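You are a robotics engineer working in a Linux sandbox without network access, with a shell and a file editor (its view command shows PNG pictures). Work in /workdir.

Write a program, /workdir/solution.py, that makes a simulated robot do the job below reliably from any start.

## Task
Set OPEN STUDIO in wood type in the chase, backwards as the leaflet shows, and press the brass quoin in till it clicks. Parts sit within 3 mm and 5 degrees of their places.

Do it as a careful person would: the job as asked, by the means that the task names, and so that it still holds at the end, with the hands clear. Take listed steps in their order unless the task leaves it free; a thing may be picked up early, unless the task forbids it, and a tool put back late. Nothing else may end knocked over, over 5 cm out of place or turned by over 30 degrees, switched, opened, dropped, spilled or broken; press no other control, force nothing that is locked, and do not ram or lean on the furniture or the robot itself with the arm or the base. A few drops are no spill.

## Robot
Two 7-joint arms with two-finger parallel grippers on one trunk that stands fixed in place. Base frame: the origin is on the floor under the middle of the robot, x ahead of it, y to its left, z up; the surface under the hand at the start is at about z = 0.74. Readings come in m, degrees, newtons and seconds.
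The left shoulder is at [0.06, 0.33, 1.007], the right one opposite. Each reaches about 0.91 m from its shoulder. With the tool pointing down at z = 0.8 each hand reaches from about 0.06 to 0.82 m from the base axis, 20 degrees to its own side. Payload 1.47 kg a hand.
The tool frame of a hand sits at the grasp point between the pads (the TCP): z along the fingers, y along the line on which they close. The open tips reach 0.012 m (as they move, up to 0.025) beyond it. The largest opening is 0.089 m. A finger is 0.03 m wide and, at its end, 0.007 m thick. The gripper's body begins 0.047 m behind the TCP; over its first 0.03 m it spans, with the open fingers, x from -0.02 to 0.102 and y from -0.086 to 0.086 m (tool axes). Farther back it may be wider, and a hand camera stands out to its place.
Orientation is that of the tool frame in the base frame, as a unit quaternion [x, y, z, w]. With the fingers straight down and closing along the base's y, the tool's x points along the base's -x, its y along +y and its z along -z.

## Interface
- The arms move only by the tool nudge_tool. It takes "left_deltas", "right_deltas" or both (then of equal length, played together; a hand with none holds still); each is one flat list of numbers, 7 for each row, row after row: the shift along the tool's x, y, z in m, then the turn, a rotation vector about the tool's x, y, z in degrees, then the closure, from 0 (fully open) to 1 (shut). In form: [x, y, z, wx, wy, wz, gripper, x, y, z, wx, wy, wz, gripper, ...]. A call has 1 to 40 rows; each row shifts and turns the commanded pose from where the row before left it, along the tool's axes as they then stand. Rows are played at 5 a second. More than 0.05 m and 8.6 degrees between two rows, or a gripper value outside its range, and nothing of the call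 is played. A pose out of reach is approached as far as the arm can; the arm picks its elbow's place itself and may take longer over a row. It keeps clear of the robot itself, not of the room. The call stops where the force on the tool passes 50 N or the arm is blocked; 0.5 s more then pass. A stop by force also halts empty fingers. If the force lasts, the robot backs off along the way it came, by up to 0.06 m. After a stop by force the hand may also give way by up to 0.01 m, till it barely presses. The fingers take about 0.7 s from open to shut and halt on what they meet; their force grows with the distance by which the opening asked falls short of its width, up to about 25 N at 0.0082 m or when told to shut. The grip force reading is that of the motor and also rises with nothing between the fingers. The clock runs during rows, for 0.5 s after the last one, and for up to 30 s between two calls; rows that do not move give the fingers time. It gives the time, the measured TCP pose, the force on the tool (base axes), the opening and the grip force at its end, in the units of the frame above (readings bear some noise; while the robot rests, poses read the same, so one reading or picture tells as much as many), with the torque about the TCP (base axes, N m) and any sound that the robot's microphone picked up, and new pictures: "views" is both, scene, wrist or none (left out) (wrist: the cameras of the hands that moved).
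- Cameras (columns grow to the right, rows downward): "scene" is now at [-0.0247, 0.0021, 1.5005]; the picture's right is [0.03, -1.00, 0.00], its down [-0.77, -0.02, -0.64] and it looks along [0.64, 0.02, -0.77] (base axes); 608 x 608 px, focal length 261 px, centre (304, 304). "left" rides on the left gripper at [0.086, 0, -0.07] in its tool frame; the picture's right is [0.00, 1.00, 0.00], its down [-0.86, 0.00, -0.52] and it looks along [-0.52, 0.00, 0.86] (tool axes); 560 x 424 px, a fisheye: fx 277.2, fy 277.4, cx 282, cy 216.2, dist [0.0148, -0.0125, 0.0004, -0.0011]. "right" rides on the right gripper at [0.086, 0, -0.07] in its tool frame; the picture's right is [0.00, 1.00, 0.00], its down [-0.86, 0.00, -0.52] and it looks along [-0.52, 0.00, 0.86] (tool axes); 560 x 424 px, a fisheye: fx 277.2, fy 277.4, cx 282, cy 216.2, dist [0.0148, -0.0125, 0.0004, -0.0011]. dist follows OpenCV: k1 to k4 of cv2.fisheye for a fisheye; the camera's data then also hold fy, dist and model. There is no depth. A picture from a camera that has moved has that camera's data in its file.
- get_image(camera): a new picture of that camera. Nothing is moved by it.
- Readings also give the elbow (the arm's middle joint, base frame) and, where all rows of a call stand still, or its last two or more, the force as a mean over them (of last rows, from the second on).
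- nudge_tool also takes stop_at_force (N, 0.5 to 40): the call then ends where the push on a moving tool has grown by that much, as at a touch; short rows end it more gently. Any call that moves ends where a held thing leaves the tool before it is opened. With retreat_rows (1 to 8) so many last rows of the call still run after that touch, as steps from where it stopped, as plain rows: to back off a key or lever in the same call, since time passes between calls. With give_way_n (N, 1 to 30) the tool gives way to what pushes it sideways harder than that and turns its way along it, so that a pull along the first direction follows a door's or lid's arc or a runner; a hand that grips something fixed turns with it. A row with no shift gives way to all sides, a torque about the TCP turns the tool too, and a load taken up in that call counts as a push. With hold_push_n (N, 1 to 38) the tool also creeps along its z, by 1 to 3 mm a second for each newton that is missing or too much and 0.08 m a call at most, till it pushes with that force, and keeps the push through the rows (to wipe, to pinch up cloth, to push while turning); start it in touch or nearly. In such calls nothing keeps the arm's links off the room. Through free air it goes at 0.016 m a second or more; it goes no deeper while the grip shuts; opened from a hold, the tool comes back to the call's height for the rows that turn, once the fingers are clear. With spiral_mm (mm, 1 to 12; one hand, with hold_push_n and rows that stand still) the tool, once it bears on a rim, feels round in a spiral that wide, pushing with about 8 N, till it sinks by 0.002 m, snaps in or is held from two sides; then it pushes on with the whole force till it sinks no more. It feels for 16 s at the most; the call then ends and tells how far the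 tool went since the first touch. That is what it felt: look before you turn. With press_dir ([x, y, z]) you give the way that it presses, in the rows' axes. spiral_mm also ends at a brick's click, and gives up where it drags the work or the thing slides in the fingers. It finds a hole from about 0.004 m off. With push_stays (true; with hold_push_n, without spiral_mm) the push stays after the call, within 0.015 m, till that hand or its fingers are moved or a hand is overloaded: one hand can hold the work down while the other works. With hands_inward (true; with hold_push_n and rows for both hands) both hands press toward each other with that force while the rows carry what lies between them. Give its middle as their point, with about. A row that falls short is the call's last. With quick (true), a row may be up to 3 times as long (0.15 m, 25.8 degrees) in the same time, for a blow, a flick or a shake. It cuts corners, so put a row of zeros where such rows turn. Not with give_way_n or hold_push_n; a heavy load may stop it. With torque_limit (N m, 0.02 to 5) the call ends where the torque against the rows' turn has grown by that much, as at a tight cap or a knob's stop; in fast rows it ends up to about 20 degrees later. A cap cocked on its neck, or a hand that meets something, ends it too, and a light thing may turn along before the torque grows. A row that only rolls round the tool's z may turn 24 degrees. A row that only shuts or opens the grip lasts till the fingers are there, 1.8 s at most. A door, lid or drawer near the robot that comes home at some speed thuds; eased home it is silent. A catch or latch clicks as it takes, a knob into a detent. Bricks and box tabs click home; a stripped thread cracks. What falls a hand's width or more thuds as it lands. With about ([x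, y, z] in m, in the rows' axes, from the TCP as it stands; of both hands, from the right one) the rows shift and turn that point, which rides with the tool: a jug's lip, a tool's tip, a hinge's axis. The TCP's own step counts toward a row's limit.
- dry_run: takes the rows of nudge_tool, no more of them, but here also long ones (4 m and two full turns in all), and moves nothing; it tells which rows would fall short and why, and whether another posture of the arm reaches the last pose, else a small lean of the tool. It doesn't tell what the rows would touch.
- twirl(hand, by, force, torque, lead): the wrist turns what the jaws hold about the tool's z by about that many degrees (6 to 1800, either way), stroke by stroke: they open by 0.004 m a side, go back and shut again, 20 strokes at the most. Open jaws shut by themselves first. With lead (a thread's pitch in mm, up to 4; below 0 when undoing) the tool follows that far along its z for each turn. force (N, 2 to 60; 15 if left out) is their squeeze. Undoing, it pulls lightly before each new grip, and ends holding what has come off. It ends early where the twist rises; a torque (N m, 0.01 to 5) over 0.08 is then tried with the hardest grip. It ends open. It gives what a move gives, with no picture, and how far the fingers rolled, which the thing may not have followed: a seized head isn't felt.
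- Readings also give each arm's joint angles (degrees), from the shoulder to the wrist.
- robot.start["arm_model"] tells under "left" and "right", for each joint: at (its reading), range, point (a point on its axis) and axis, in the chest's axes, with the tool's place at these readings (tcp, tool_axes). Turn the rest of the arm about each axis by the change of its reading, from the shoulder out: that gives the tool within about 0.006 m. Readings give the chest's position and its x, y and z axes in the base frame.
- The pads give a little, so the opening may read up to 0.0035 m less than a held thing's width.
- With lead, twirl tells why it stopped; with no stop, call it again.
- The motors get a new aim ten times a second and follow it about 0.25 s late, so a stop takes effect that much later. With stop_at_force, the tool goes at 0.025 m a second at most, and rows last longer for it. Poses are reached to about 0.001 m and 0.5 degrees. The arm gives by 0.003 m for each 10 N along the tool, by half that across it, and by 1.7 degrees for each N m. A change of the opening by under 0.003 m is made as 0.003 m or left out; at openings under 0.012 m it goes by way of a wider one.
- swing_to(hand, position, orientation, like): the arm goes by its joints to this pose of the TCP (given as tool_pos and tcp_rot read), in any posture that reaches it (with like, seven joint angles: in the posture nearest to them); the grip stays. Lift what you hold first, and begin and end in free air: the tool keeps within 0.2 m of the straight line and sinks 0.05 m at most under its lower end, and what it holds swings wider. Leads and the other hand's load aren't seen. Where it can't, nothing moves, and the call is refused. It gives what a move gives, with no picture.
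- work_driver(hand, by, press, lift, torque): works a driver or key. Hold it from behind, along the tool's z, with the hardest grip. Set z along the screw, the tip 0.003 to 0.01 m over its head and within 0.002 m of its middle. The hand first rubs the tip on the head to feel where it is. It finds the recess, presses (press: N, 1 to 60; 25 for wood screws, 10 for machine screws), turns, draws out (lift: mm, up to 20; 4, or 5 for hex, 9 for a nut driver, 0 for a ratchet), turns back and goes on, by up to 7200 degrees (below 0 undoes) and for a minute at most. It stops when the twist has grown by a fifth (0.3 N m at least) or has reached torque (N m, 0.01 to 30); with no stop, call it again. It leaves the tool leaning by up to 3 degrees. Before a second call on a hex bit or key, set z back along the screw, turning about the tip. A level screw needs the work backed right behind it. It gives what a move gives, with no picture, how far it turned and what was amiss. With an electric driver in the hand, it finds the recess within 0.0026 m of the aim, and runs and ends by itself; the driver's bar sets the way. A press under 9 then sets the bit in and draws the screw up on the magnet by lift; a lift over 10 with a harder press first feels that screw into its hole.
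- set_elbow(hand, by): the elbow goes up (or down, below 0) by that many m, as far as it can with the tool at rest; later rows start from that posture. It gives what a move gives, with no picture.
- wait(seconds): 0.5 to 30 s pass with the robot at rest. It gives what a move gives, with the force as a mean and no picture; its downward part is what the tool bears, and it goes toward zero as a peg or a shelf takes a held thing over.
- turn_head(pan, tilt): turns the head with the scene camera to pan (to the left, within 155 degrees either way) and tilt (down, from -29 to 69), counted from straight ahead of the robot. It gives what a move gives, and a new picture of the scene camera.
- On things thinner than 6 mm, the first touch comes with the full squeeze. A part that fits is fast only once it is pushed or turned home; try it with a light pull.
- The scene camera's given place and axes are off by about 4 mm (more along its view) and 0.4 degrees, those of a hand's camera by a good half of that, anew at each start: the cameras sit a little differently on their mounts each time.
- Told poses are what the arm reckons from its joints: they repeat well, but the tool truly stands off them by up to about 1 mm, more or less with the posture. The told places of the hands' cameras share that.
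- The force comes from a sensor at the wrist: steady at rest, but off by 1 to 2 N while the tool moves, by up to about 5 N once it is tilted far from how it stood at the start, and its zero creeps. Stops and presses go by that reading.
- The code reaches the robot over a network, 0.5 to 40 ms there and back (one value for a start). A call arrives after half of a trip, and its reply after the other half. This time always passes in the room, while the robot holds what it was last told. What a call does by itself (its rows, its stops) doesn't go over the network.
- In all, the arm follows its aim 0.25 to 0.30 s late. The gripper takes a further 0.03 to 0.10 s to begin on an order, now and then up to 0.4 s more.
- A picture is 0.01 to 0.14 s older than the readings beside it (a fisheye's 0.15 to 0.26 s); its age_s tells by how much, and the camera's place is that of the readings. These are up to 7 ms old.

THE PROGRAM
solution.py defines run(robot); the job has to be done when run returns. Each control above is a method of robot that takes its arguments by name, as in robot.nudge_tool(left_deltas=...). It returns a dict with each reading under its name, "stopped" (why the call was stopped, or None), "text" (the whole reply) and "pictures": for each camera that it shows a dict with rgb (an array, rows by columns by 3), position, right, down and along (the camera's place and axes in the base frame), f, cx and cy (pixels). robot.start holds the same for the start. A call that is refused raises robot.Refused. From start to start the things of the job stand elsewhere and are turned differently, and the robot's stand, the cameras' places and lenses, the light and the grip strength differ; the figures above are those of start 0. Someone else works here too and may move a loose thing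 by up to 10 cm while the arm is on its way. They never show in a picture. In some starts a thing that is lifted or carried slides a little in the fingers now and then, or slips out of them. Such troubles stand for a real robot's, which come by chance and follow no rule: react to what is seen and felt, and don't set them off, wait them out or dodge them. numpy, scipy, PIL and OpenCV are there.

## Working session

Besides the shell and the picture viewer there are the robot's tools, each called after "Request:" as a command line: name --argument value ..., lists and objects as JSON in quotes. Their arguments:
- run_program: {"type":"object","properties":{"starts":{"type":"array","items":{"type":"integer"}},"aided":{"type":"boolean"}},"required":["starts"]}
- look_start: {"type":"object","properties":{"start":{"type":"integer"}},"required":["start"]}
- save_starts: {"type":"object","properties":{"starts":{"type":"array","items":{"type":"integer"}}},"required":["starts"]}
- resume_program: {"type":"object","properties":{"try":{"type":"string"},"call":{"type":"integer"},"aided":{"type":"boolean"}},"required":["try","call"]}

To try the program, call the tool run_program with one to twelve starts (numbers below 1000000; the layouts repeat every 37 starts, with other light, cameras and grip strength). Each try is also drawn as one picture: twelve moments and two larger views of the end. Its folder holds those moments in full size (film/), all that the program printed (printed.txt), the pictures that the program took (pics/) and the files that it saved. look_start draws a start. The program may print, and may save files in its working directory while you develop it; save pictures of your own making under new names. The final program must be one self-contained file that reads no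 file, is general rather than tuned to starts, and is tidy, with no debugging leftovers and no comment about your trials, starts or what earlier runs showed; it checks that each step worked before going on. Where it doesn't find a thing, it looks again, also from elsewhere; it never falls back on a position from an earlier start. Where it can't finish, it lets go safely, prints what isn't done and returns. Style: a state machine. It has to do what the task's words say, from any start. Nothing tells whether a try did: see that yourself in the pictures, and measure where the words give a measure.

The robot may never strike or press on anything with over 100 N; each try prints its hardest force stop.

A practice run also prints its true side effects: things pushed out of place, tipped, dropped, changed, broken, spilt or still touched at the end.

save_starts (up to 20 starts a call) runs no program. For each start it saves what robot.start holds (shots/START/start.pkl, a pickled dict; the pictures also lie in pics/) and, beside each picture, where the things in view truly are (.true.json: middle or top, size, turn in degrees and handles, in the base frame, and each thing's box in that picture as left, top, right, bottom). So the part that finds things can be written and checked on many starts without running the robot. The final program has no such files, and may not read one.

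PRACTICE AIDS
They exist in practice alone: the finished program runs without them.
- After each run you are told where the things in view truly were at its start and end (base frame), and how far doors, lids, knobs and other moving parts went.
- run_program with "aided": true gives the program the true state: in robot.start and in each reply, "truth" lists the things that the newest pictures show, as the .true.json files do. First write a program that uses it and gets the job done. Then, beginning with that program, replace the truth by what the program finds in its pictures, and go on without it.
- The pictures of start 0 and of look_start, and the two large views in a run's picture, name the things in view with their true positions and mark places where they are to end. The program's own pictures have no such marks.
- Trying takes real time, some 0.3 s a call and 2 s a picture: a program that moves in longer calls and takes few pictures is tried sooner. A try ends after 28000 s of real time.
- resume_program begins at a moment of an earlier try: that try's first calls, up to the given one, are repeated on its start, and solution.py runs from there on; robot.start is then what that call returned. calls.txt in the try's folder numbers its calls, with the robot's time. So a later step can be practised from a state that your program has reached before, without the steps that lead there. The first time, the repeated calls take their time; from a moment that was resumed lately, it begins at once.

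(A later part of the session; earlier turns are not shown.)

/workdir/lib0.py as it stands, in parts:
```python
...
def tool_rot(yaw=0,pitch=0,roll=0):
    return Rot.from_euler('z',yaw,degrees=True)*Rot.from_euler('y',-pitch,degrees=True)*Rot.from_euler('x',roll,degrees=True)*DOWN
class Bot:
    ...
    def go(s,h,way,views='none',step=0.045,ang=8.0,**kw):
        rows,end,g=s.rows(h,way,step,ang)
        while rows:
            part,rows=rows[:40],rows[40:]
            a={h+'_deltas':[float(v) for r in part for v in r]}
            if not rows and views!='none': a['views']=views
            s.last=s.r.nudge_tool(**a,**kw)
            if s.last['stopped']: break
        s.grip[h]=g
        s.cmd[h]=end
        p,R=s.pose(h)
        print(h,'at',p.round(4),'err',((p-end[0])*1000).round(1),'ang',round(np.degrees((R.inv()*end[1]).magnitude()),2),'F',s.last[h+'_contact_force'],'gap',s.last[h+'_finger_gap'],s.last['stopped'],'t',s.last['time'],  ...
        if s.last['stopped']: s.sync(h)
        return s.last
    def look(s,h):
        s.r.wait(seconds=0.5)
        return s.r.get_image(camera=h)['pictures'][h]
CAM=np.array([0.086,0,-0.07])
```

Request:
run_program --starts '[0]' --aided true

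```text
start 0: the program ran to its end; ended at 49 s after 48 calls; force stops 0; side effects: none; picture: runs/003_start0/film.png
truly, at the start (base frame, m): wooden spacer middle [0.476, 0.289, 0.749], turned 68.0 degrees; letter o type middle [0.473, -0.32, 0.752], turned -79.0 degrees; letter p type middle [0.746, 0.142, 0.764], turned -171.0 degrees; letter e type middle [0.68, -0.275, 0.764], turned 33.0 degrees; letter n type middle [0.457, 0.066, 0.752], turned 35.0 degrees; wooden spacer middle [0.711, -0.069, 0.761], turned -111.0 degrees; furniture stick middle [0.651, 0.272, 0.761], turned 177.0 degrees; letter s type middle [0.436, 0.197, 0.752], turned -126.0 degrees; letter t type middle [0.675, -0.328, 0.764], turned -88.0 degrees; letter u type middle [0.528, -0.18, 0.764], turned 70.0 degrees; letter d type middle [0.438, -0.063, 0.752], turned -15.0 degrees; letter i type middle [0.638, -0.122, 0.764], turned 130.0 degrees; letter o type middle [0.619, 0.371, 0.764], turned 63.0 degrees; furniture stick middle [0.774, -0.191, 0.761], turned 116.0 degrees; spring quoin middle [0.766, 0.027, 0.763], turned -107.0 degrees; iron chase middle [0.59, 0.03, 0.759], turned -90.0 degrees
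truly, at the end (base frame, m): wooden spacer middle [0.476, 0.289, 0.749], turned 68.0 degrees; letter o type middle [0.473, -0.32, 0.752], turned -79.0 degrees; letter p type middle [0.746, 0.142, 0.764], turned -171.0 degrees; letter e type middle [0.68, -0.275, 0.764], turned 33.0 degrees; letter n type middle [0.457, 0.066, 0.752], turned 35.0 degrees; wooden spacer middle [0.711, -0.069, 0.761], turned -111.0 degrees; furniture stick middle [0.651, 0.272, 0.761], turned 177.0 degrees; letter s type middle [0.436, 0.197, 0.752], turned -126.0 degrees; letter t type middle [0.675, -0.328, 0.764], turned -88.0 degrees; letter u type middle [0.528, -0.18, 0.764], turned 70.0 degrees; letter d type middle [0.438, -0.063, 0.752], turned -15.0 degrees; letter i type middle [0.638, -0.122, 0.764], turned 130.0 degrees; letter o type middle [0.619, 0.371, 0.764], turned 63.0 degrees; furniture stick middle [0.774, -0.191, 0.761], turned 116.0 degrees; spring quoin middle [0.766, 0.027, 0.763], turned -107.0 degrees; iron chase middle [0.59, 0.03, 0.759], turned -90.0 degrees
ap 0.0888 None t 21.4 J [159.3, -84.4, -92.4, 71.6, -121.9, 62.9, -119.9]
left at [0.8295 0.192  0.8916] err [ -0.8 132.    0.3] ang 0.26 F [0.2, 0.3, 0.5] gap 0.0888 None t 23.6 J [146.2, -84.9, -91.4, 80.0, -120.8, 60.1, -124.0]
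left at [0.8298 0.2828 0.8913] err [ -0.5 132.8  -0. ] ang 0.16 F [0.3, 0.1, -0.1] gap 0.0888 None t 25.8 J [135.6, -86.0, -90.8, 83.6, -118.5, 56.4, -130.8]
time: 25.8
left_tool_pos: [0.8298, 0.2828, 0.8913]
left_tcp_rot: [0.001, 0.924, 0.001, 0.383]
left_contact_force: [0.3, 0.1, -0.1]
left_ft_torque: [0.04, 0.02, 0.03]
left_finger_gap: 0.0888
left_gripper_force: 0.0
left_joint angles: [135.6, -86.0, -90.8, 83.6, -118.5, 56.4, -130.8]
left_elbow: [0.306, 0.4971, 1.027]
right_tool_pos: [0.3491, -0.3495, 1.0991]
right_tcp_rot: [0.0, 1.0, 0.0, 0.0]
right_contact_force: [0.2, 0.1, 0.4]
right_ft_torque: [-0.03, 0.02, -0.01]
right_finger_gap: 0.0888
right_gripper_force: 0.0
right_joint angles: [34.7, -41.4, -24.5, 126.5, -16.0, 92.2, -164.8]
right_elbow: [-0.0569, -0.4381, 1.2581]
left joints allow a turn about the tool's z of: [50.0, -320.0]
chest position: [-0.0001, 0.0, 1.007]
chest axes: [[1.0, 0.0001, 0.0], [-0.0001, 1.0, -0.0001], [0.0, 0.0001, 1.0]]
head pan, tilt: [1.6, 50.5]
left at [0.5491 0.2335 1.0002] err [ -0.9 133.5   0.2] ang 0.29 F [-0.1, 0.1, -0.1] gap 0.0888 None t 29.6 J [100.9, -73.9, -65.5, 141.6, -103.3, 74.9, -108.6]
left at [0.6202 0.1689 0.9495] err [ -7.5 138.9   3.8] ang 6.18 F [-0.1, 0.1, -0.4] gap 0.0888 None t 32.2 J [175.9, -70.3, -96.6, 31.1, -60.2, 124.9, -146.7]
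left at [0.6337 0.1694 0.8307] err [  6.  139.4   5. ] ang 6.18 F [-0.3, 0.2, 0.0] gap 0.0888 None t 34.6 J [168.2, -79.8, -97.5, 45.4, -63.1, 112.4, -143.9]
left at [0.7568 0.165  0.8692] err [  1.8 138.   19.2] ang 6.31 F [-0.2, -0.4, 0.2] gap 0.0888 None t 38.0 J [165.4, -75.4, -99.0, 51.7, -76.8, 87.0, -143.8]
left at [0.7618 0.1662 0.8293] err [  6.8 139.2  19.3] ang 6.31 F [-0.1, 0.0, -0.2] gap 0.0888 None t 40.0 J [165.4, -78.7, -100.7, 52.0, -78.3, 83.6, -143.5]
left at [0.5668 0.1666 0.8174] err [  6.8 139.6  -2.6] ang 6.65 F [-0.5, 0.1, -0.4] gap 0.0888 None t 42.8 J [131.4, -72.2, -92.7, 113.4, -80.7, 77.8, -115.7]
left at [0.5561 0.1653 0.8262] err [  6.1 138.3   6.2] ang 29.15 F [0.2, -0.1, -0.2] gap 0.0888 None t 46.6 J [130.8, -86.4, -83.2, 115.0, -89.6, 91.7, -175.6]
left at [0.541  0.1657 0.9549] err [ -9.  138.7   4.9] ang 29.14 F [-0.4, 0.3, -0.7] gap 0.0888 None t 49.0 J [133.8, -81.2, -67.6, 109.7, -79.6, 105.1, -175.4]
```

```bash
cd /workdir; head -12 runs/003_start0/printed.txt; ls runs/003_start0 runs/003_start0/pics; head -20 runs/003_start0/calls.txt | cut -c1-300
```

```text
right at [ 0.3489 -0.3499  1.0993] err [-1.1  0.1 -0.7] ang 0.16 F [0.1, -0.1, -0.2] gap 0.0888 None t 2.0 J [34.7, -41.5, -24.6, 126.5, -15.9, 92.2, -164.8]
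left at [0.7299 0.0304 0.991 ] err [-0.4  0.4 -0.3] ang 0.18 F [0.0, 0.0, 0.1] gap 0.0888 None t 5.5 J [167.7, -41.9, -123.9, 86.9, -82.0, 47.9, -106.0]
left at [0.8301 0.1493 0.9715] err [-0.2 -0.7  0.2] ang 0.18 F [0.0, -0.2, 0.2] gap 0.0888 None t 8.7 J [161.1, -54.2, -124.5, 72.8, -81.8, 42.3, -123.1]
left at [0.8304 0.061  0.9722] err [0.1 1.  0.9] ang 0.18 F [-0.2, 0.0, -0.1] gap 0.0888 None t 11.6 J [175.2, -58.8, -126.9, 60.8, -82.2, 48.4, -121.5]
left at [0.829  0.0239 0.9716] err [-1.3 53.9  0.3] ang 0.23 F [0.3, -0.2, -0.1] gap 0.0888 None t 13.8 J [175.3, -79.7, -88.0, 55.0, -118.5, 69.5, -125.0]
left at [0.8291 0.0226 0.9708] err [ -1.2 132.6  -0.5] ang 0.26 F [0.1, 0.0, -0.2] gap 0.0888 None t 16.5 J [175.5, -79.7, -88.3, 54.9, -118.6, 69.4, -124.8]
left at [0.829  0.022  0.8919] err [ -1.3 132.    0.6] ang 0.39 F [-0.7, -0.3, 0.0] gap 0.0888 None t 18.5 J [173.5, -84.7, -93.3, 58.5, -122.2, 64.0, -119.2]
left at [0.8295 0.1018 0.891 ] err [ -0.8 131.8  -0.3] ang 0.34 F [-0.2, -0.2, 0.1] gap 0.0888 None t 21.4 J [159.3, -84.4, -92.4, 71.6, -121.9, 62.9, -119.9]
left at [0.8295 0.192  0.8916] err [ -0.8 132.    0.3] ang 0.26 F [0.2, 0.3, 0.5] gap 0.0888 None t 23.6 J [146.2, -84.9, -91.4, 80.0, -120.8, 60.1, -124.0]
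left at [0.8298 0.2828 0.8913] err [ -0.5 132.8  -0. ] ang 0.16 F [0.3, 0.1, -0.1] gap 0.0888 None t 25.8 J [135.6, -86.0, -90.8, 83.6, -118.5, 56.4, -130.8]
time: 25.8
left_tool_pos: [0.8298, 0.2828, 0.8913]
runs/003_start0:
calls.txt
film
film.png
pics
printed.txt
solution.py

runs/003_start0/pics:
000_left.json
000_left.png
000_right.json
000_right.png
000_scene.json
000_scene.png
005_left.json
005_left.png
008_left.json
008_left.png
012_left.json
012_left.png
015_left.json
015_left.png
019_left.json
019_left.png
022_left.json
022_left.png
025_left.json
025_left.png
029_left.json
029_left.png
032_left.json
032_left.png
037_left.json
037_left.png
041_left.json
041_left.png
044_left.json
044_left.png
048_left.json
048_left.png
051_left.json
051_left.png
055_left.json
055_left.png
1 2.0 s nudge_tool
2 5.5 s nudge_tool
3 6.5 s wait
4 6.5 s get_image
5 8.7 s nudge_tool
6 9.7 s wait
7 9.8 s get_image
8 11.6 s nudge_tool
9 12.6 s wait
10 12.6 s get_image
11 13.8 s nudge_tool
12 14.8 s wait
13 14.8 s get_image
14 16.5 s nudge_tool
15 17.5 s wait
16 17.5 s get_image
17 18.5 s nudge_tool
18 19.5 s wait
19 19.6 s get_image
20 21.4 s nudge_tool
```

View /workdir/runs/003_start0/film.png

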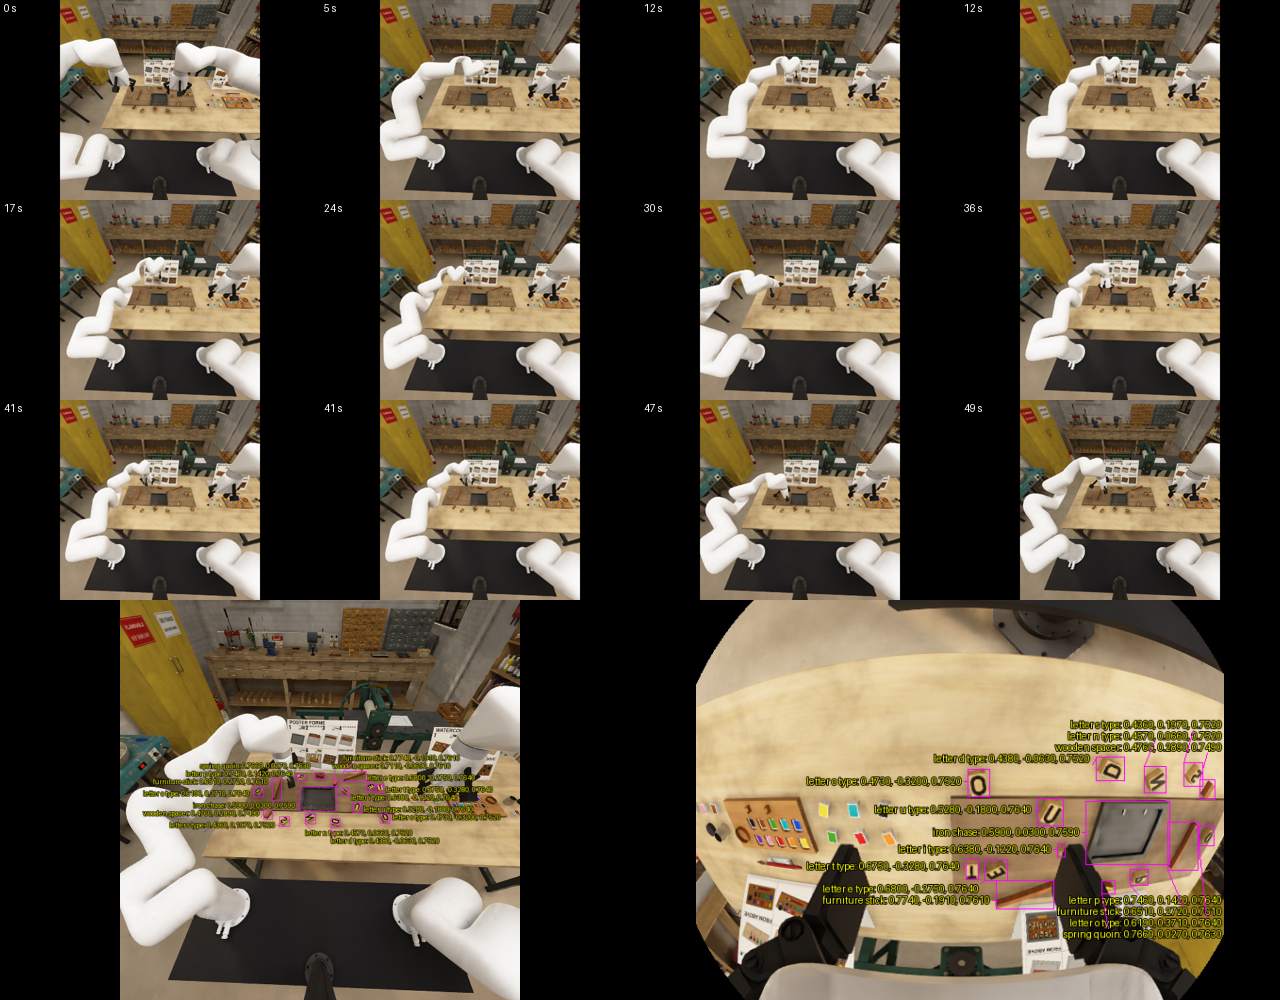

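```bash
cd /workdir; cat > vis.py <<'E'
import numpy as np, cv2, json
def load(path):
    path=path.replace('.png','')
    c=json.load(open(path+'.json')); c={k:(np.array(v) if isinstance(v,list) else v) for k,v in c.items()}
    c['rgb']=cv2.imread(path+'.png')[:,:,::-1].copy(); return c
def project(c,P):
    d=np.asarray(P,float)-c['position']
    x,y,z=d@c['right'],d@c['down'],d@c['along']
    if 'dist' in c:
        r=np.hypot(x,y)+1e-12; t=np.arctan2(r,z); k=c['dist']; t2=t*t
        td=t*(1+t2*(k[0]+t2*(k[1]+t2*(k[2]+t2*k[3]))))
        return np.stack([c['cx']+c['f']*td*x/r,c['cy']+c['fy']*td*y/r],-1)
    return np.stack([c['cx']+c['f']*x/z,c['cy']+c['f']*y/z],-1)
def warp(c,o,eu,ev,w,h,res,interp=cv2.INTER_CUBIC):
    u,v=np.meshgrid((np.arange(w)-w/2+.5)*res,(np.arange(h)-h/2+.5)*res)
    P=np.array(o)+u[...,None]*np.array(eu)+v[...,None]*np.array(ev)
    q=project(c,P).astype(np.float32)
    return cv2.remap(c['rgb'],q[...,0],q[...,1],interp)
def save(n,im): cv2.imwrite(n,np.ascontiguousarray(im[:,:,::-1]))
E
python3 - <<'E'
from vis import *
import os
for n in ['005','008','012','015','022','025','029']:
    c=load(f'runs/003_start0/pics/{n}_left'); print(n,c['position'],c['along'])
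    save(f'/tmp/l{n}.png',warp(c,[0.885,0.058,0.87],[0,-1,0],[-0.2,0,-0.98],1400,1000,0.00028))
E
```

```text
005 [0.6201 0.0304 0.9804] [ 9.709e-01  4.000e-04 -2.396e-01]
008 [0.7197 0.1496 0.9611] [ 9.708e-01  3.000e-04 -2.397e-01]
012 [0.72   0.0612 0.9613] [ 9.709e-01  6.000e-04 -2.399e-01]
015 [0.7197 0.0249 0.9606] [ 0.9716 -0.0021 -0.2365]
022 [0.719  0.0226 0.8798] [ 0.9717 -0.0018 -0.2361]
025 [0.7194 0.1024 0.88  ] [ 0.9717 -0.002  -0.2362]
029 [0.7196 0.1925 0.8807] [ 0.9717 -0.0018 -0.2362]
```

View /tmp/l005.png

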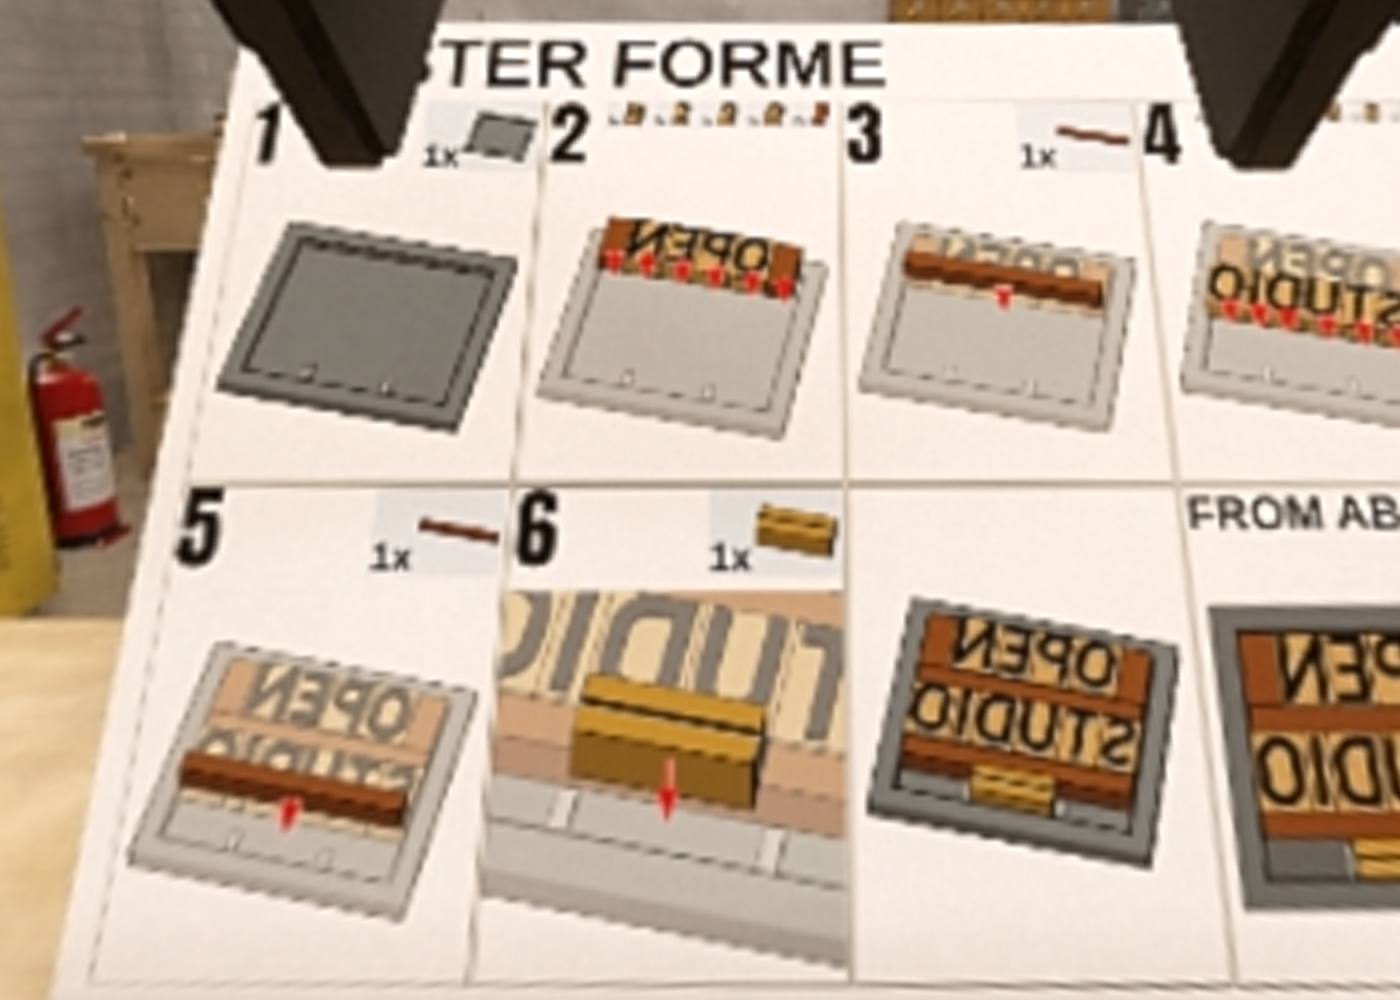

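View /tmp/l022.png

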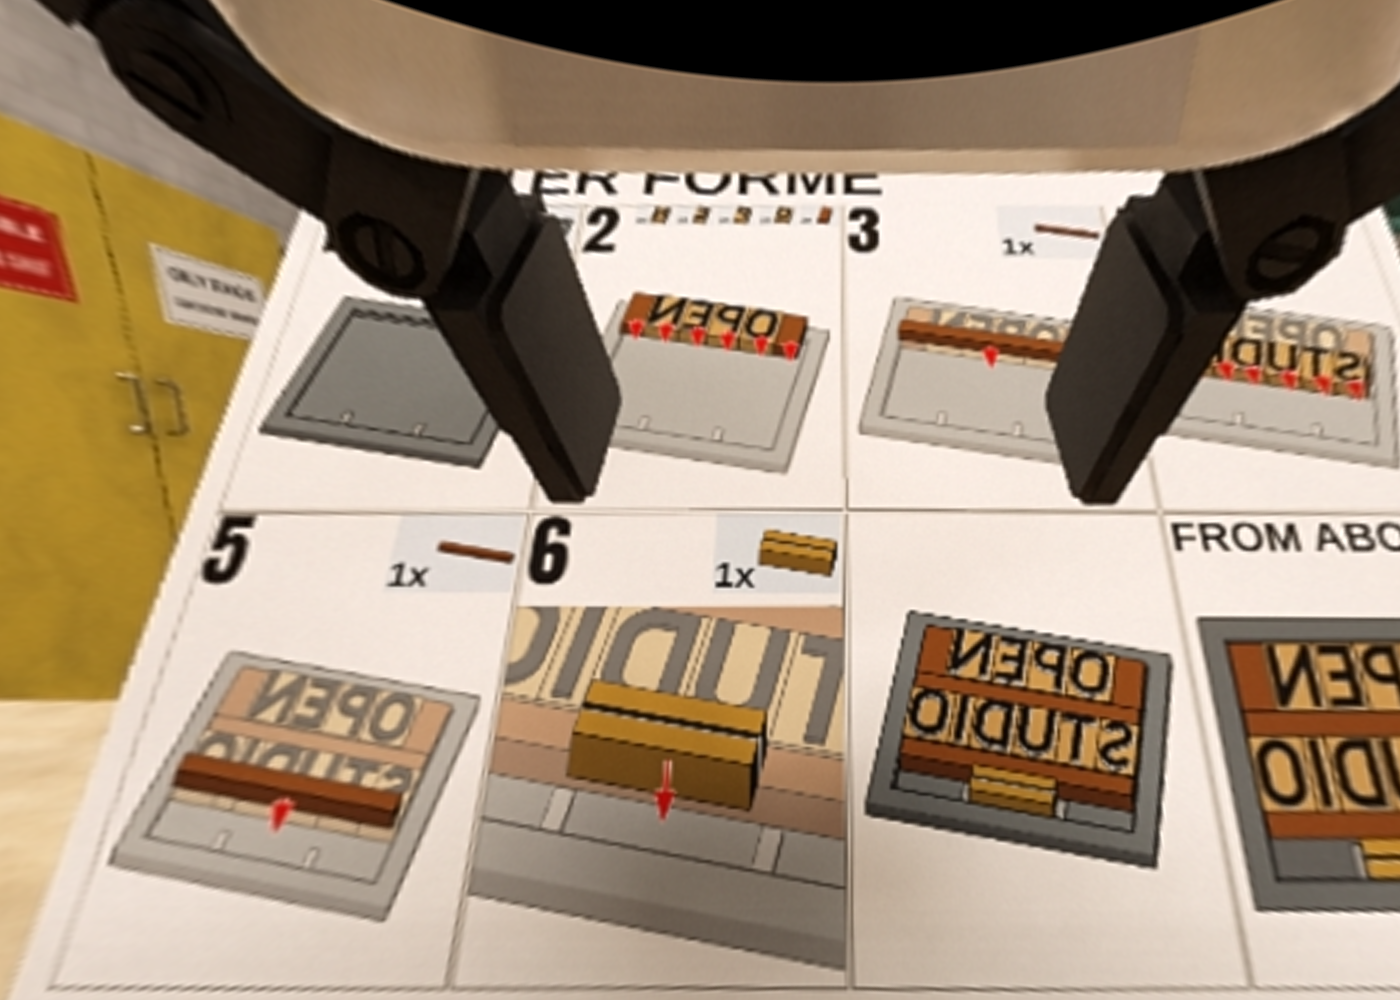

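```bash
cd /workdir; sed -i "s/if s.last\['stopped'\]: s.sync(h)/if s.last['stopped'] or np.linalg.norm(p-end[0])>0.003 or (R.inv()*end[1]).magnitude()>0.02: s.sync(h); print('SYNC',s.last['text'][:300])/" lib0.py
cat lib0.py > solution.py; cat >> solution.py <<'E'
def run(robot):
    b=Bot(robot)
    b.go('left',[([0.35,0.4,1.1],tool_rot())])
    rows,_,_=b.rows('right',[([0.6,0.0,0.9],tool_rot()),([0.8,0.0,0.8],tool_rot())],step=0.3,ang=60)
    r=robot.dry_run(right_deltas=[float(v) for x in rows for v in x]); print({k:v for k,v in r.items() if k!='pictures'})
    rows,_,_=b.rows('right',[([0.6,0.0,0.9],tool_rot()),([0.6,0.0,0.9],tool_rot(170))],step=0.3,ang=60)
    r=robot.dry_run(right_deltas=[float(v) for x in rows for v in x]); print(r['text'])
    rows,_,_=b.rows('right',[([0.6,0.0,0.9],tool_rot()),([0.6,0.0,0.9],tool_rot(-170))],step=0.3,ang=60)
    r=robot.dry_run(right_deltas=[float(v) for x in rows for v in x]); print(r['text'])
    R=tool_rot(0,35)
    for cam in [(0.74,-0.07,0.87),(0.74,0.0,0.87)]:
        r=b.go('right',[(np.array(cam)-R.apply(CAM),R)])
        b.look('right')
    R=tool_rot(0,20)
    r=b.go('right',[([0.78,0.02,0.82],R)]); b.look('right')
    R=tool_rot(0,0)
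    r=b.go('right',[([0.65,0.03,0.86],R)]); b.look('right')
    r=b.go('right',[([0.62,0.03,0.80],R)]); b.look('right')
    r=b.go('right',[([0.56,0.03,0.80],R)]); b.look('right')
    r=b.go('right',[([0.56,0.03,0.85],R),([0.58,0.0,0.81],tool_rot(90))]); b.look('right')
    r=b.go('right',[([0.56,0.03,0.85],tool_rot(150)),([0.53,0.03,0.80],tool_rot(180))]); b.look('right')
    r=b.go('right',[([0.46,0.0,0.80],tool_rot(180))]); b.look('right')
    r=b.go('right',[([0.46,0.0,0.83],tool_rot(90)),([0.47,0.06,0.80],tool_rot(0))]); b.look('right')
    r=b.go('right',[([0.55,-0.18,0.81],tool_rot(0))]); b.look('right')
    r=b.go('right',[([0.70,-0.30,0.81],tool_rot(0))]); b.look('right')
    r=b.go('right',[([0.70,-0.10,0.81],tool_rot(0))]); b.look('right')
    r=b.go('right',[([0.59,-0.02,0.83],tool_rot(0),1),([0.59,-0.02,0.83],tool_rot(0),1)]); b.look('right')
    for x,y in [(0.59,-0.02),(0.59,-0.058)]:
        b.go('right',[([x,y,0.80],tool_rot(0))])
        r=b.go('right',[([x,y,0.76],tool_rot(0))],step=0.001,stop_at_force=4); print(r['text'][:700])
        r=robot.wait(seconds=0.5); print(r['text'][:700])
        b.go('right',[([x,y,0.80],tool_rot(0))])
    x,y=0.59,-0.12
    b.go('right',[([x,y,0.80],tool_rot(0))])
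    r=b.go('right',[([x,y,0.76],tool_rot(0))],step=0.001,stop_at_force=4)
    b.go('right',[([x,y,0.9],tool_rot(0))])
E
```

```text
(no output)
```

Request:
run_program --starts '[0]'

```text
start 0: the program ran to its end; ended at 67 s after 57 calls; force stops 0; side effects: none; picture: runs/004_start0/film.png
truly, at the start (base frame, m): wooden spacer middle [0.476, 0.289, 0.749], turned 68.0 degrees; letter o type middle [0.473, -0.32, 0.752], turned -79.0 degrees; letter p type middle [0.746, 0.142, 0.764], turned -171.0 degrees; letter e type middle [0.68, -0.275, 0.764], turned 33.0 degrees; letter n type middle [0.457, 0.066, 0.752], turned 35.0 degrees; wooden spacer middle [0.711, -0.069, 0.761], turned -111.0 degrees; furniture stick middle [0.651, 0.272, 0.761], turned 177.0 degrees; letter s type middle [0.436, 0.197, 0.752], turned -126.0 degrees; letter t type middle [0.675, -0.328, 0.764], turned -88.0 degrees; letter u type middle [0.528, -0.18, 0.764], turned 70.0 degrees; letter d type middle [0.438, -0.063, 0.752], turned -15.0 degrees; letter i type middle [0.638, -0.122, 0.764], turned 130.0 degrees; letter o type middle [0.619, 0.371, 0.764], turned 63.0 degrees; furniture stick middle [0.774, -0.191, 0.761], turned 116.0 degrees; spring quoin middle [0.766, 0.027, 0.763], turned -107.0 degrees; iron chase middle [0.59, 0.03, 0.759], turned -90.0 degrees
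truly, at the end (base frame, m): wooden spacer middle [0.476, 0.289, 0.749], turned 68.0 degrees; letter o type middle [0.473, -0.32, 0.752], turned -79.0 degrees; letter p type middle [0.746, 0.142, 0.764], turned -171.0 degrees; letter e type middle [0.68, -0.275, 0.764], turned 33.0 degrees; letter n type middle [0.457, 0.066, 0.752], turned 35.0 degrees; wooden spacer middle [0.711, -0.069, 0.761], turned -111.0 degrees; furniture stick middle [0.651, 0.272, 0.761], turned 177.0 degrees; letter s type middle [0.436, 0.197, 0.752], turned -126.0 degrees; letter t type middle [0.675, -0.328, 0.764], turned -88.0 degrees; letter u type middle [0.528, -0.18, 0.764], turned 70.0 degrees; letter d type middle [0.438, -0.063, 0.752], turned -15.0 degrees; letter i type middle [0.638, -0.122, 0.764], turned 130.0 degrees; letter o type middle [0.619, 0.371, 0.764], turned 63.0 degrees; furniture stick middle [0.774, -0.191, 0.761], turned 116.0 degrees; spring quoin middle [0.766, 0.027, 0.763], turned -107.0 degrees; iron chase middle [0.59, 0.03, 0.759], turned -90.0 degrees
6.9]
left_elbow: [0.00
time: 56.3
left_tool_pos: [0.3499, 0.3998, 1.0997]
left_tcp_rot: [-0.001, 1.0, 0.0, 0.001]
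left_contact_force: [-0.1, 0.3, -0.2]
left_ft_torque: [-0.03, -0.01, 0.01]
left_finger_gap: 0.0888
left_gripper_force: 0.1
left_joint angles: [68.8, -62.4, -40.8, 122.1, -37.8, 108.7, -146.9]
left_elbow: [0.0049, 0.567, 1.178]
right_tool_pos: [0.5896, -0.0567, 0.7909]
right_tcp_rot: [0.0, 1.0, -0.002, -0.002]
right_contact_force: [0.1, 0.0, 0.8]
right_ft_torque: [0.02, -0.03, 0.01]
right_finger_gap: 0.0
right_gripper_force: 16.6
right_joint angles: [-24.7, 88.2, 92.8, 90.4, -88.1, 93.1, -114.3]
right_elbow: [0.3479, -0.4051, 1.019]
right joints allow a turn about the tool's z of: [290.0, -60.0]
chest p
time: 57.3
left_tool_pos: [0.3499, 0.3998, 1.0997]
left_tcp_rot: [-0.001, 1.0, 0.0, 0.001]
left_contact_force: [0.1, 0.4, -0.1]
left_mean force: [0.01, 0.32, -0.27]
left_ft_torque: [-0.05, 0.01, 0.01]
left_finger_gap: 0.0888
left_gripper_force: 0.0
left_joint angles: [68.8, -62.4, -40.8, 122.1, -37.8, 108.7, -146.9]
left_elbow: [0.0049, 0.567, 1.178]
right_tool_pos: [0.5896, -0.0567, 0.7909]
right_tcp_rot: [0.0, 1.0, -0.002, -0.002]
right_contact_force: [0.0, -0.2, 0.6]
right_mean force: [0.01, -0.13, 0.61]
right_ft_torque: [0.02, -0.01, 0.01]
right_finger_gap: 0.0
right_gripper_force: 16.5
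right_joint angles: [-24.7, 88.2, 92.8, 90.3, -88.1, 93.1, -114.3]
right_elbow: [0.3479, -0.4051, 1.01
right at [ 0.5902 -0.0592  0.799 ] err [ 0.2 -1.2 -1. ] ang 0.41 F [0.0, 0.0, 0.5] gap 0.0 None t 58.9 J [-25.6, 87.6, 93.3, 91.1, -87.6, 93.0, -114.3]
right at [ 0.59   -0.121   0.7988] err [ 0.  -1.  -1.2] ang 0.41 F [-0.4, 0.0, 0.1] gap 0.0 None t 60.1 J [-35.6, 88.2, 94.0, 98.1, -87.7, 93.3, -117.3]
right at [ 0.5904 -0.1207  0.7768] err [ 0.4 -0.7 16.8] ang 0.41 F [0.3, 0.1, 0.6] gap 0.0 stopped in row 26 (right hand): the force on the tool changed by as much as was asked; the commanded pose now lies on the row's line, as far along as the tool got t 65.8 J [-35.6, 89.0, 91.5, 98.2, -88.8, 91.0, -117.3]
SYNC time: 65.8
left_tool_pos: [0.3501, 0.3997, 1.0999]
left_tcp_rot: [-0.001, 1.0, 0.0, 0.001]
left_contact_force: [-0.4, 0.4, -0.1]
left_ft_torque: [-0.05, -0.07, 0.01]
left_finger_gap: 0.0888
left_gripper_force: 0.1
left_joint angles: [68.8, -62.4, -40.8, 122.1, -37.8, 108.7, -146.9]
left_elbow: [0.00
right at [ 0.5907 -0.1198  0.8997] err [ 0.7  0.2 -0.3] ang 0.26 F [0.0, 0.2, 0.1] gap 0.0 None t 67.0 J [-33.1, 79.7, 101.2, 92.6, -79.1, 100.7, -118.4]
```

```bash
cd /workdir; d=$(ls -d runs/* | tail -1); echo $d; cat $d/printed.txt | cut -c1-900; ls $d/pics | grep png | tr '\n' ' '
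```

```text
runs/004_start0
left at [0.349  0.3995 1.1   ] err [-1.  -0.5  0. ] ang 0.26 F [0.0, -0.2, -0.6] gap 0.0888 None t 1.5 J [68.8, -62.6, -40.6, 122.2, -37.7, 108.8, -146.9]
{'stopped': None, 'text': 'right hand would fall short: row 3 (row 3: the arm is stretched; short by 0.113 m and 0.0 degrees; no clear posture reaches the last pose from here)', 'right hand would fall short': 'row 3 (row 3: the arm is stretched; short by 0.113 m and 0.0 degrees; no clear posture reaches the last pose from here)'}
right hand would fall short: row 4, 5 (row 4: joint 7 at its end (1 is at the shoulder); short by 0.0 m and 54.0 degrees; another posture of the arm reaches the last pose)
every row is in reach
right at [ 0.8514 -0.0699  0.8634] err [0.8 0.1 1.4] ang 0.36 F [0.2, -0.2, 0.3] gap 0.0888 None t 5.4 J [25.6, 65.8, -12.3, 46.5, -3.7, 35.4, -153.6]
right at [ 0.85   -0.0324  0.8627] err [ -0.6 -32.4   0.7] ang 0.36 F [-0.2, -0.1, 0.1] gap 0.0888 None t 7.6 J [26.2, 76.9, -12.5, 25.8, -3.9, 45.7, -151.0]
SYNC time: 7.6
left_tool_pos: [0.3497, 0.4, 1.0997]
left_tcp_rot: [-0.001, 1.0, 0.0, 0.001]
left_contact_force: [-0.1, -0.2, 0.0]
left_ft_torque: [0.04, -0.02, 0.0]
left_finger_gap: 0.0888
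left_gripper_force: 0.1
left_joint angles: [68.8, -62.5, -40.8, 122.1, -37.8, 108.8, -146.9]
left_elbow: [0.005, 0.5
right at [0.7929 0.0075 0.8285] err [ 12.9 -12.5   8.5] ang 3.19 F [0.1, -0.2, 0.1] gap 0.0888 None t 10.0 J [29.1, 78.8, -9.9, 21.4, -1.5, 59.4, -150.7]
SYNC time: 10.0
left_tool_pos: [0.3498, 0.3999, 1.0997]
left_tcp_rot: [-0.001, 1.0, 0.0, 0.001]
left_contact_force: [0.0, 0.0, 0.1]
left_ft_torque: [0.01, 0.0, 0.0]
left_finger_gap: 0.0888
left_gripper_force: 0.2
left_joint angles: [68.9, -62.4, -40.8, 122.1, -37.8, 108.8, -146.9]
left_elbow: [0.0049, 0.
right at [0.6501 0.0286 0.8586] err [ 0.1 -1.4 -1.4] ang 0.34 F [0.0, 0.2, 0.4] gap 0.0888 None t 13.4 J [34.0, 52.6, -5.2, 56.5, 4.3, 70.8, -150.7]
right at [0.6207 0.0298 0.8002] err [ 0.7 -0.2  0.2] ang 0.53 F [0.2, -0.4, 0.5] gap 0.0888 None t 15.4 J [35.6, 49.2, -4.4, 72.3, 3.8, 58.3, -149.5]
right at [0.56   0.0297 0.7994] err [ 0.  -0.3 -0.6] ang 0.16 F [0.2, -0.2, 0.1] gap 0.0888 None t 18.3 J [40.3, 39.1, -5.7, 90.1, 4.6, 50.9, -147.2]
right at [0.5733 0.0095 0.8214] err [-6.7  9.5 11.4] ang 25.17 F [0.4, 0.0, 0.1] gap 0.0888 None t 23.0 J [-15.0, 83.8, 92.6, 84.4, -84.4, 93.2, -175.1]
SYNC time: 23.0
left_tool_pos: [0.3499, 0.3998, 1.0997]
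left_tcp_rot: [-0.001, 1.0, 0.0, 0.001]
left_contact_force: [-0.5, 0.1, -0.1]
left_ft_torque: [-0.02, -0.08, 0.0]
left_finger_gap: 0.0888
left_gripper_force: 0.1
left_joint angles: [68.8, -62.4, -40.8, 122.1, -37.8, 108.8, -146.9]
left_elbow: [0.004
right at [0.5751 0.0067 0.8213] err [ 45.1 -23.3  21.3] ang 115.16 F [-0.1, 0.2, 0.2] gap 0.0888 None t 25.7 J [-15.1, 87.0, 96.0, 84.4, -87.9, 96.1, -175.3]
SYNC time: 25.7
left_tool_pos: [0.3499, 0.3998, 1.0997]
left_tcp_rot: [-0.001, 1.0, 0.0, 0.001]
left_contact_force: [-0.4, 0.3, -0.1]
left_ft_torque: [-0.05, -0.07, 0.0]
left_finger_gap: 0.0888
left_gripper_force: 0.1
left_joint angles: [68.8, -62.4, -40.8, 122.1, -37.8, 108.8, -146.9]
left_elbow: [0.004
right at [0.5754 0.0062 0.8214] err [115.4   6.2  21.4] ang 115.16 F [-0.2, 0.1, 0.3] gap 0.0888 None t 27.6 J [-15.2, 87.0, 95.9, 84.3, -87.8, 96.1, -175.4]
SYNC time: 27.6
left_tool_pos: [0.3499, 0.3998, 1.0997]
left_tcp_rot: [-0.001, 1.0, 0.0, 0.001]
left_contact_force: [-0.2, 0.2, -0.1]
left_ft_torque: [-0.03, -0.04, 0.0]
left_finger_gap: 0.0888
left_gripper_force: 0.1
left_joint angles: [68.9, -62.4, -40.8, 122.1, -37.8, 108.8, -146.9]
left_elbow: [0.004
right at [0.565  0.0048 0.8212] err [ 95.  -55.2  21.2] ang 66.33 F [0.1, 0.0, 0.1] gap 0.0888 None t 29.4 J [-16.6, 86.9, 95.9, 87.3, -87.5, 95.9, -175.3]
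SYNC time: 29.4
left_tool_pos: [0.3499, 0.3999, 1.0997]
left_tcp_rot: [-0.001, 1.0, 0.0, 0.001]
left_contact_force: [-0.5, 0.3, -0.2]
left_ft_torque: [-0.03, -0.08, 0.0]
left_finger_gap: 0.0888
left_gripper_force: 0.1
left_joint angles: [68.8, -62.4, -40.8, 122.1, -37.8, 108.8, -146.9]
left_elbow: [0.004
right at [ 0.5496 -0.1805  0.8094] err [-0.4 -0.5 -0.6] ang 0.34 F [0.3, -0.3, 0.5] gap 0.0888 None t 32.8 J [-49.0, 88.3, 96.1, 111.6, -86.0, 94.9, -117.1]
right at [ 0.6998 -0.3001  0.8092] err [-0.2 -0.1 -0.8] ang 0.5 F [0.0, 0.3, 0.4] gap 0.0888 None t 35.5 J [-40.5, 87.8, 95.0, 75.8, -88.7, 95.5, -144.6]
right at [ 0.7004 -0.1018  0.8096] err [ 0.4 -1.8 -0.4] ang 0.32 F [0.2, -0.2, 0.3] gap 0.0888 None t 39.0 J [-14.0, 86.7, 93.5, 60.0, -88.6, 94.6, -133.8]
right at [ 0.5896 -0.0196  0.8295] err [-0.4  0.4 -0.5] ang 0.11 F [0.0, -0.2, 0.4] gap 0.0 None t 42.4 J [-18.2, 85.9, 96.1, 84.4, -86.5, 96.3, -113.3]
right at [ 0.5895 -0.0189  0.8005] err [-0.5  1.1  0.5] ang 0.23 F [0.0, 0.5, 0.5] gap 0.0 None t 44.2 J [-18.5, 87.5, 93.4, 85.3, -87.8, 93.4, -113.1]
right at [ 0.5896 -0.0199  0.7809] err [-0.4  0.1 20.9] ang 0.23 F [0.0, 0.2, 1.1] gap 0.0 stopped in row 23 (right hand): the force on the tool changed by as much as was asked; the commanded pose now lies on the row's line, as far along as the tool got t 49.3 J [-18.8, 89.3, 92.3, 85.7, -89.4, 92.2, -113.1]
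SYNC time: 49.3
left_tool_pos: [0.3499, 0.3998, 1.0997]
left_tcp_rot: [-0.001, 1.0, 0.0, 0.001]
left_contact_force: [0.1, 0.2, -0.2]
left_ft_torque: [-0.03, 0.0, 0.01]
left_finger_gap: 0.0888
left_gripper_force: 0.2
left_joint angles: [68.8, -62.4, -40.8, 122.1, -37.8, 108.8, -146.9]
left_elbow: [0.0049,
time: 49.3
left_tool_pos: [0.3499, 0.3998, 1.0997]
left_tcp_rot: [-0.001, 1.0, 0.0, 0.001]
left_contact_force: [0.1, 0.2, -0.2]
left_ft_torque: [-0.03, 0.0, 0.01]
left_finger_gap: 0.0888
left_gripper_force: 0.2
left_joint angles: [68.8, -62.4, -40.8, 122.1, -37.8, 108.8, -146.9]
left_elbow: [0.0049, 0.567, 1.178]
right_tool_pos: [0.5896, -0.0199, 0.7809]
right_tcp_rot: [0.0, 1.0, 0.002, 0.0]
right_contact_force: [0.0, 0.2, 1.1]
right_ft_torque: [-0.02, -0.05, 0.0]
right_finger_gap: 0.0
right_gripper_force: 16.1
right_joint angles: [-18.8, 89.3, 92.3, 85.7, -89.4, 92.2, -113.1]
right_elbow: [0.354, -0.3751, 1.0132]
right joints allow a turn about the tool's z of: [290.0, -60.0]
chest position
time: 50.4
left_tool_pos: [0.3499, 0.3998, 1.0997]
left_tcp_rot: [-0.001, 1.0, 0.0, 0.001]
left_contact_force: [0.3, 0.2, -0.2]
left_mean force: [0.1, 0.17, -0.02]
left_ft_torque: [-0.03, 0.03, 0.0]
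left_finger_gap: 0.0888
left_gripper_force: 0.1
left_joint angles: [68.8, -62.4, -40.8, 122.1, -37.8, 108.7, -146.9]
left_elbow: [0.0049, 0.567, 1.178]
right_tool_pos: [0.5896, -0.0199, 0.7809]
right_tcp_rot: [0.0, 1.0, 0.002, 0.0]
right_contact_force: [-0.3, 0.3, 0.8]
right_mean force: [-0.17, 0.25, 0.83]
right_ft_torque: [-0.04, -0.03, 0.01]
right_finger_gap: 0.0
right_gripper_force: 17.0
right_joint angles: [-18.8, 89.3, 92.3, 85.7, -89.4, 92.2, -113.1]
right_elbow: [0.354, -0.3751, 1.0132]
ch
right at [ 0.5899 -0.0187  0.8003] err [-0.1  1.3  0.3] ang 0.32 F [-0.2, 0.2, 0.4] gap 0.0 None t 51.4 J [-18.1, 87.3, 93.2, 84.6, -87.5, 93.7, -113.3]
right at [ 0.5902 -0.057   0.8003] err [0.2 1.  0.3] ang 0.32 F [-0.3, 0.0, 0.6] gap 0.0 None t 53.0 J [-24.6, 87.9, 93.9, 90.0, -87.8, 94.2, -114.4]
right at [ 0.5896 -0.0567  0.7909] err [-0.4  1.3 30.9] ang 0.32 F [0.1, 0.0, 0.8] gap 0.0 stopped in row 14 (right hand): the force on the tool changed by as much as was asked; the commanded pose now lies on the row's line, as far along as the tool got t 56.3 J [-24.7, 88.2, 92.8, 90.4, -88.1, 93.1, -114.3]
SYNC time: 56.3
left_tool_pos: [0.3499, 0.3998, 1.0997]
left_tcp_rot: [-0.001, 1.0, 0.0, 0.001]
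left_contact_force: [-0.1, 0.3, -0.2]
left_ft_torque: [-0.03, -0.01, 0.01]
left_finger_gap: 0.0888
left_gripper_force: 0.1
left_joint angles: [68.8, -62.4, -40.8, 122.1, -37.8, 108.7, -146.9]
left_elbow: [0.00
time: 56.3
left_tool_pos: [0.3499, 0.3998, 1.0997]
left_tcp_rot: [-0.001, 1.0, 0.0, 0.001]
left_contact_force: [-0.1, 0.3, -0.2]
left_ft_torque: [-0.03, -0.01, 0.01]
left_finger_gap: 0.0888
left_gripper_force: 0.1
left_joint angles: [68.8, -62.4, -40.8, 122.1, -37.8, 108.7, -146.9]
left_elbow: [0.0049, 0.567, 1.178]
right_tool_pos: [0.5896, -0.0567, 0.7909]
right_tcp_rot: [0.0, 1.0, -0.002, -0.002]
right_contact_force: [0.1, 0.0, 0.8]
right_ft_torque: [0.02, -0.03, 0.01]
right_finger_gap: 0.0
right_gripper_force: 16.6
right_joint angles: [-24.7, 88.2, 92.8, 90.4, -88.1, 93.1, -114.3]
right_elbow: [0.3479, -0.4051, 1.019]
right joints allow a turn about the tool's z of: [290.0, -60.0]
chest p
time: 57.3
left_tool_pos: [0.3499, 0.3998, 1.0997]
left_tcp_rot: [-0.001, 1.0, 0.0, 0.001]
left_contact_force: [0.1, 0.4, -0.1]
left_mean force: [0.01, 0.32, -0.27]
left_ft_torque: [-0.05, 0.01, 0.01]
left_finger_gap: 0.0888
left_gripper_force: 0.0
left_joint angles: [68.8, -62.4, -40.8, 122.1, -37.8, 108.7, -146.9]
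left_elbow: [0.0049, 0.567, 1.178]
right_tool_pos: [0.5896, -0.0567, 0.7909]
right_tcp_rot: [0.0, 1.0, -0.002, -0.002]
right_contact_force: [0.0, -0.2, 0.6]
right_mean force: [0.01, -0.13, 0.61]
right_ft_torque: [0.02, -0.01, 0.01]
right_finger_gap: 0.0
right_gripper_force: 16.5
right_joint angles: [-24.7, 88.2, 92.8, 90.3, -88.1, 93.1, -114.3]
right_elbow: [0.3479, -0.4051, 1.01
right at [ 0.5902 -0.0592  0.799 ] err [ 0.2 -1.2 -1. ] ang 0.41 F [0.0, 0.0, 0.5] gap 0.0 None t 58.9 J [-25.6, 87.6, 93.3, 91.1, -87.6, 93.0, -114.3]
right at [ 0.59   -0.121   0.7988] err [ 0.  -1.  -1.2] ang 0.41 F [-0.4, 0.0, 0.1] gap 0.0 None t 60.1 J [-35.6, 88.2, 94.0, 98.1, -87.7, 93.3, -117.3]
right at [ 0.5904 -0.1207  0.7768] err [ 0.4 -0.7 16.8] ang 0.41 F [0.3, 0.1, 0.6] gap 0.0 stopped in row 26 (right hand): the force on the tool changed by as much as was asked; the commanded pose now lies on the row's line, as far along as the tool got t 65.8 J [-35.6, 89.0, 91.5, 98.2, -88.8, 91.0, -117.3]
SYNC time: 65.8
left_tool_pos: [0.3501, 0.3997, 1.0999]
left_tcp_rot: [-0.001, 1.0, 0.0, 0.001]
left_contact_force: [-0.4, 0.4, -0.1]
left_ft_torque: [-0.05, -0.07, 0.01]
left_finger_gap: 0.0888
left_gripper_force: 0.1
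left_joint angles: [68.8, -62.4, -40.8, 122.1, -37.8, 108.7, -146.9]
left_elbow: [0.00
right at [ 0.5907 -0.1198  0.8997] err [ 0.7  0.2 -0.3] ang 0.26 F [0.0, 0.2, 0.1] gap 0.0 None t 67.0 J [-33.1, 79.7, 101.2, 92.6, -79.1, 100.7, -118.4]
000_left.png 000_right.png 000_scene.png 008_right.png 011_right.png 015_right.png 018_right.png 022_right.png 025_right.png 029_right.png 032_right.png 036_right.png 039_right.png 043_right.png 046_right.png 050_right.png 053_right.png 
```

```bash
cd /workdir; python3 - <<'E'
from vis import *
d='runs/004_start0/pics/'
c=load(d+'008_right')
save('/tmp/a.png',warp(c,[0.875,-0.05,0.81],[0,-1,0],[-0.33,0,-0.94],1000,700,0.0002))
ims=[load(d+n+'_right')['rgb'][::-1,::-1] for n in ['015','018','022','025','043','046']]
save('/tmp/b.png',np.vstack([np.hstack(ims[:2]),np.hstack(ims[2:4]),np.hstack(ims[4:])]))
E
```

```text
(no output)
```

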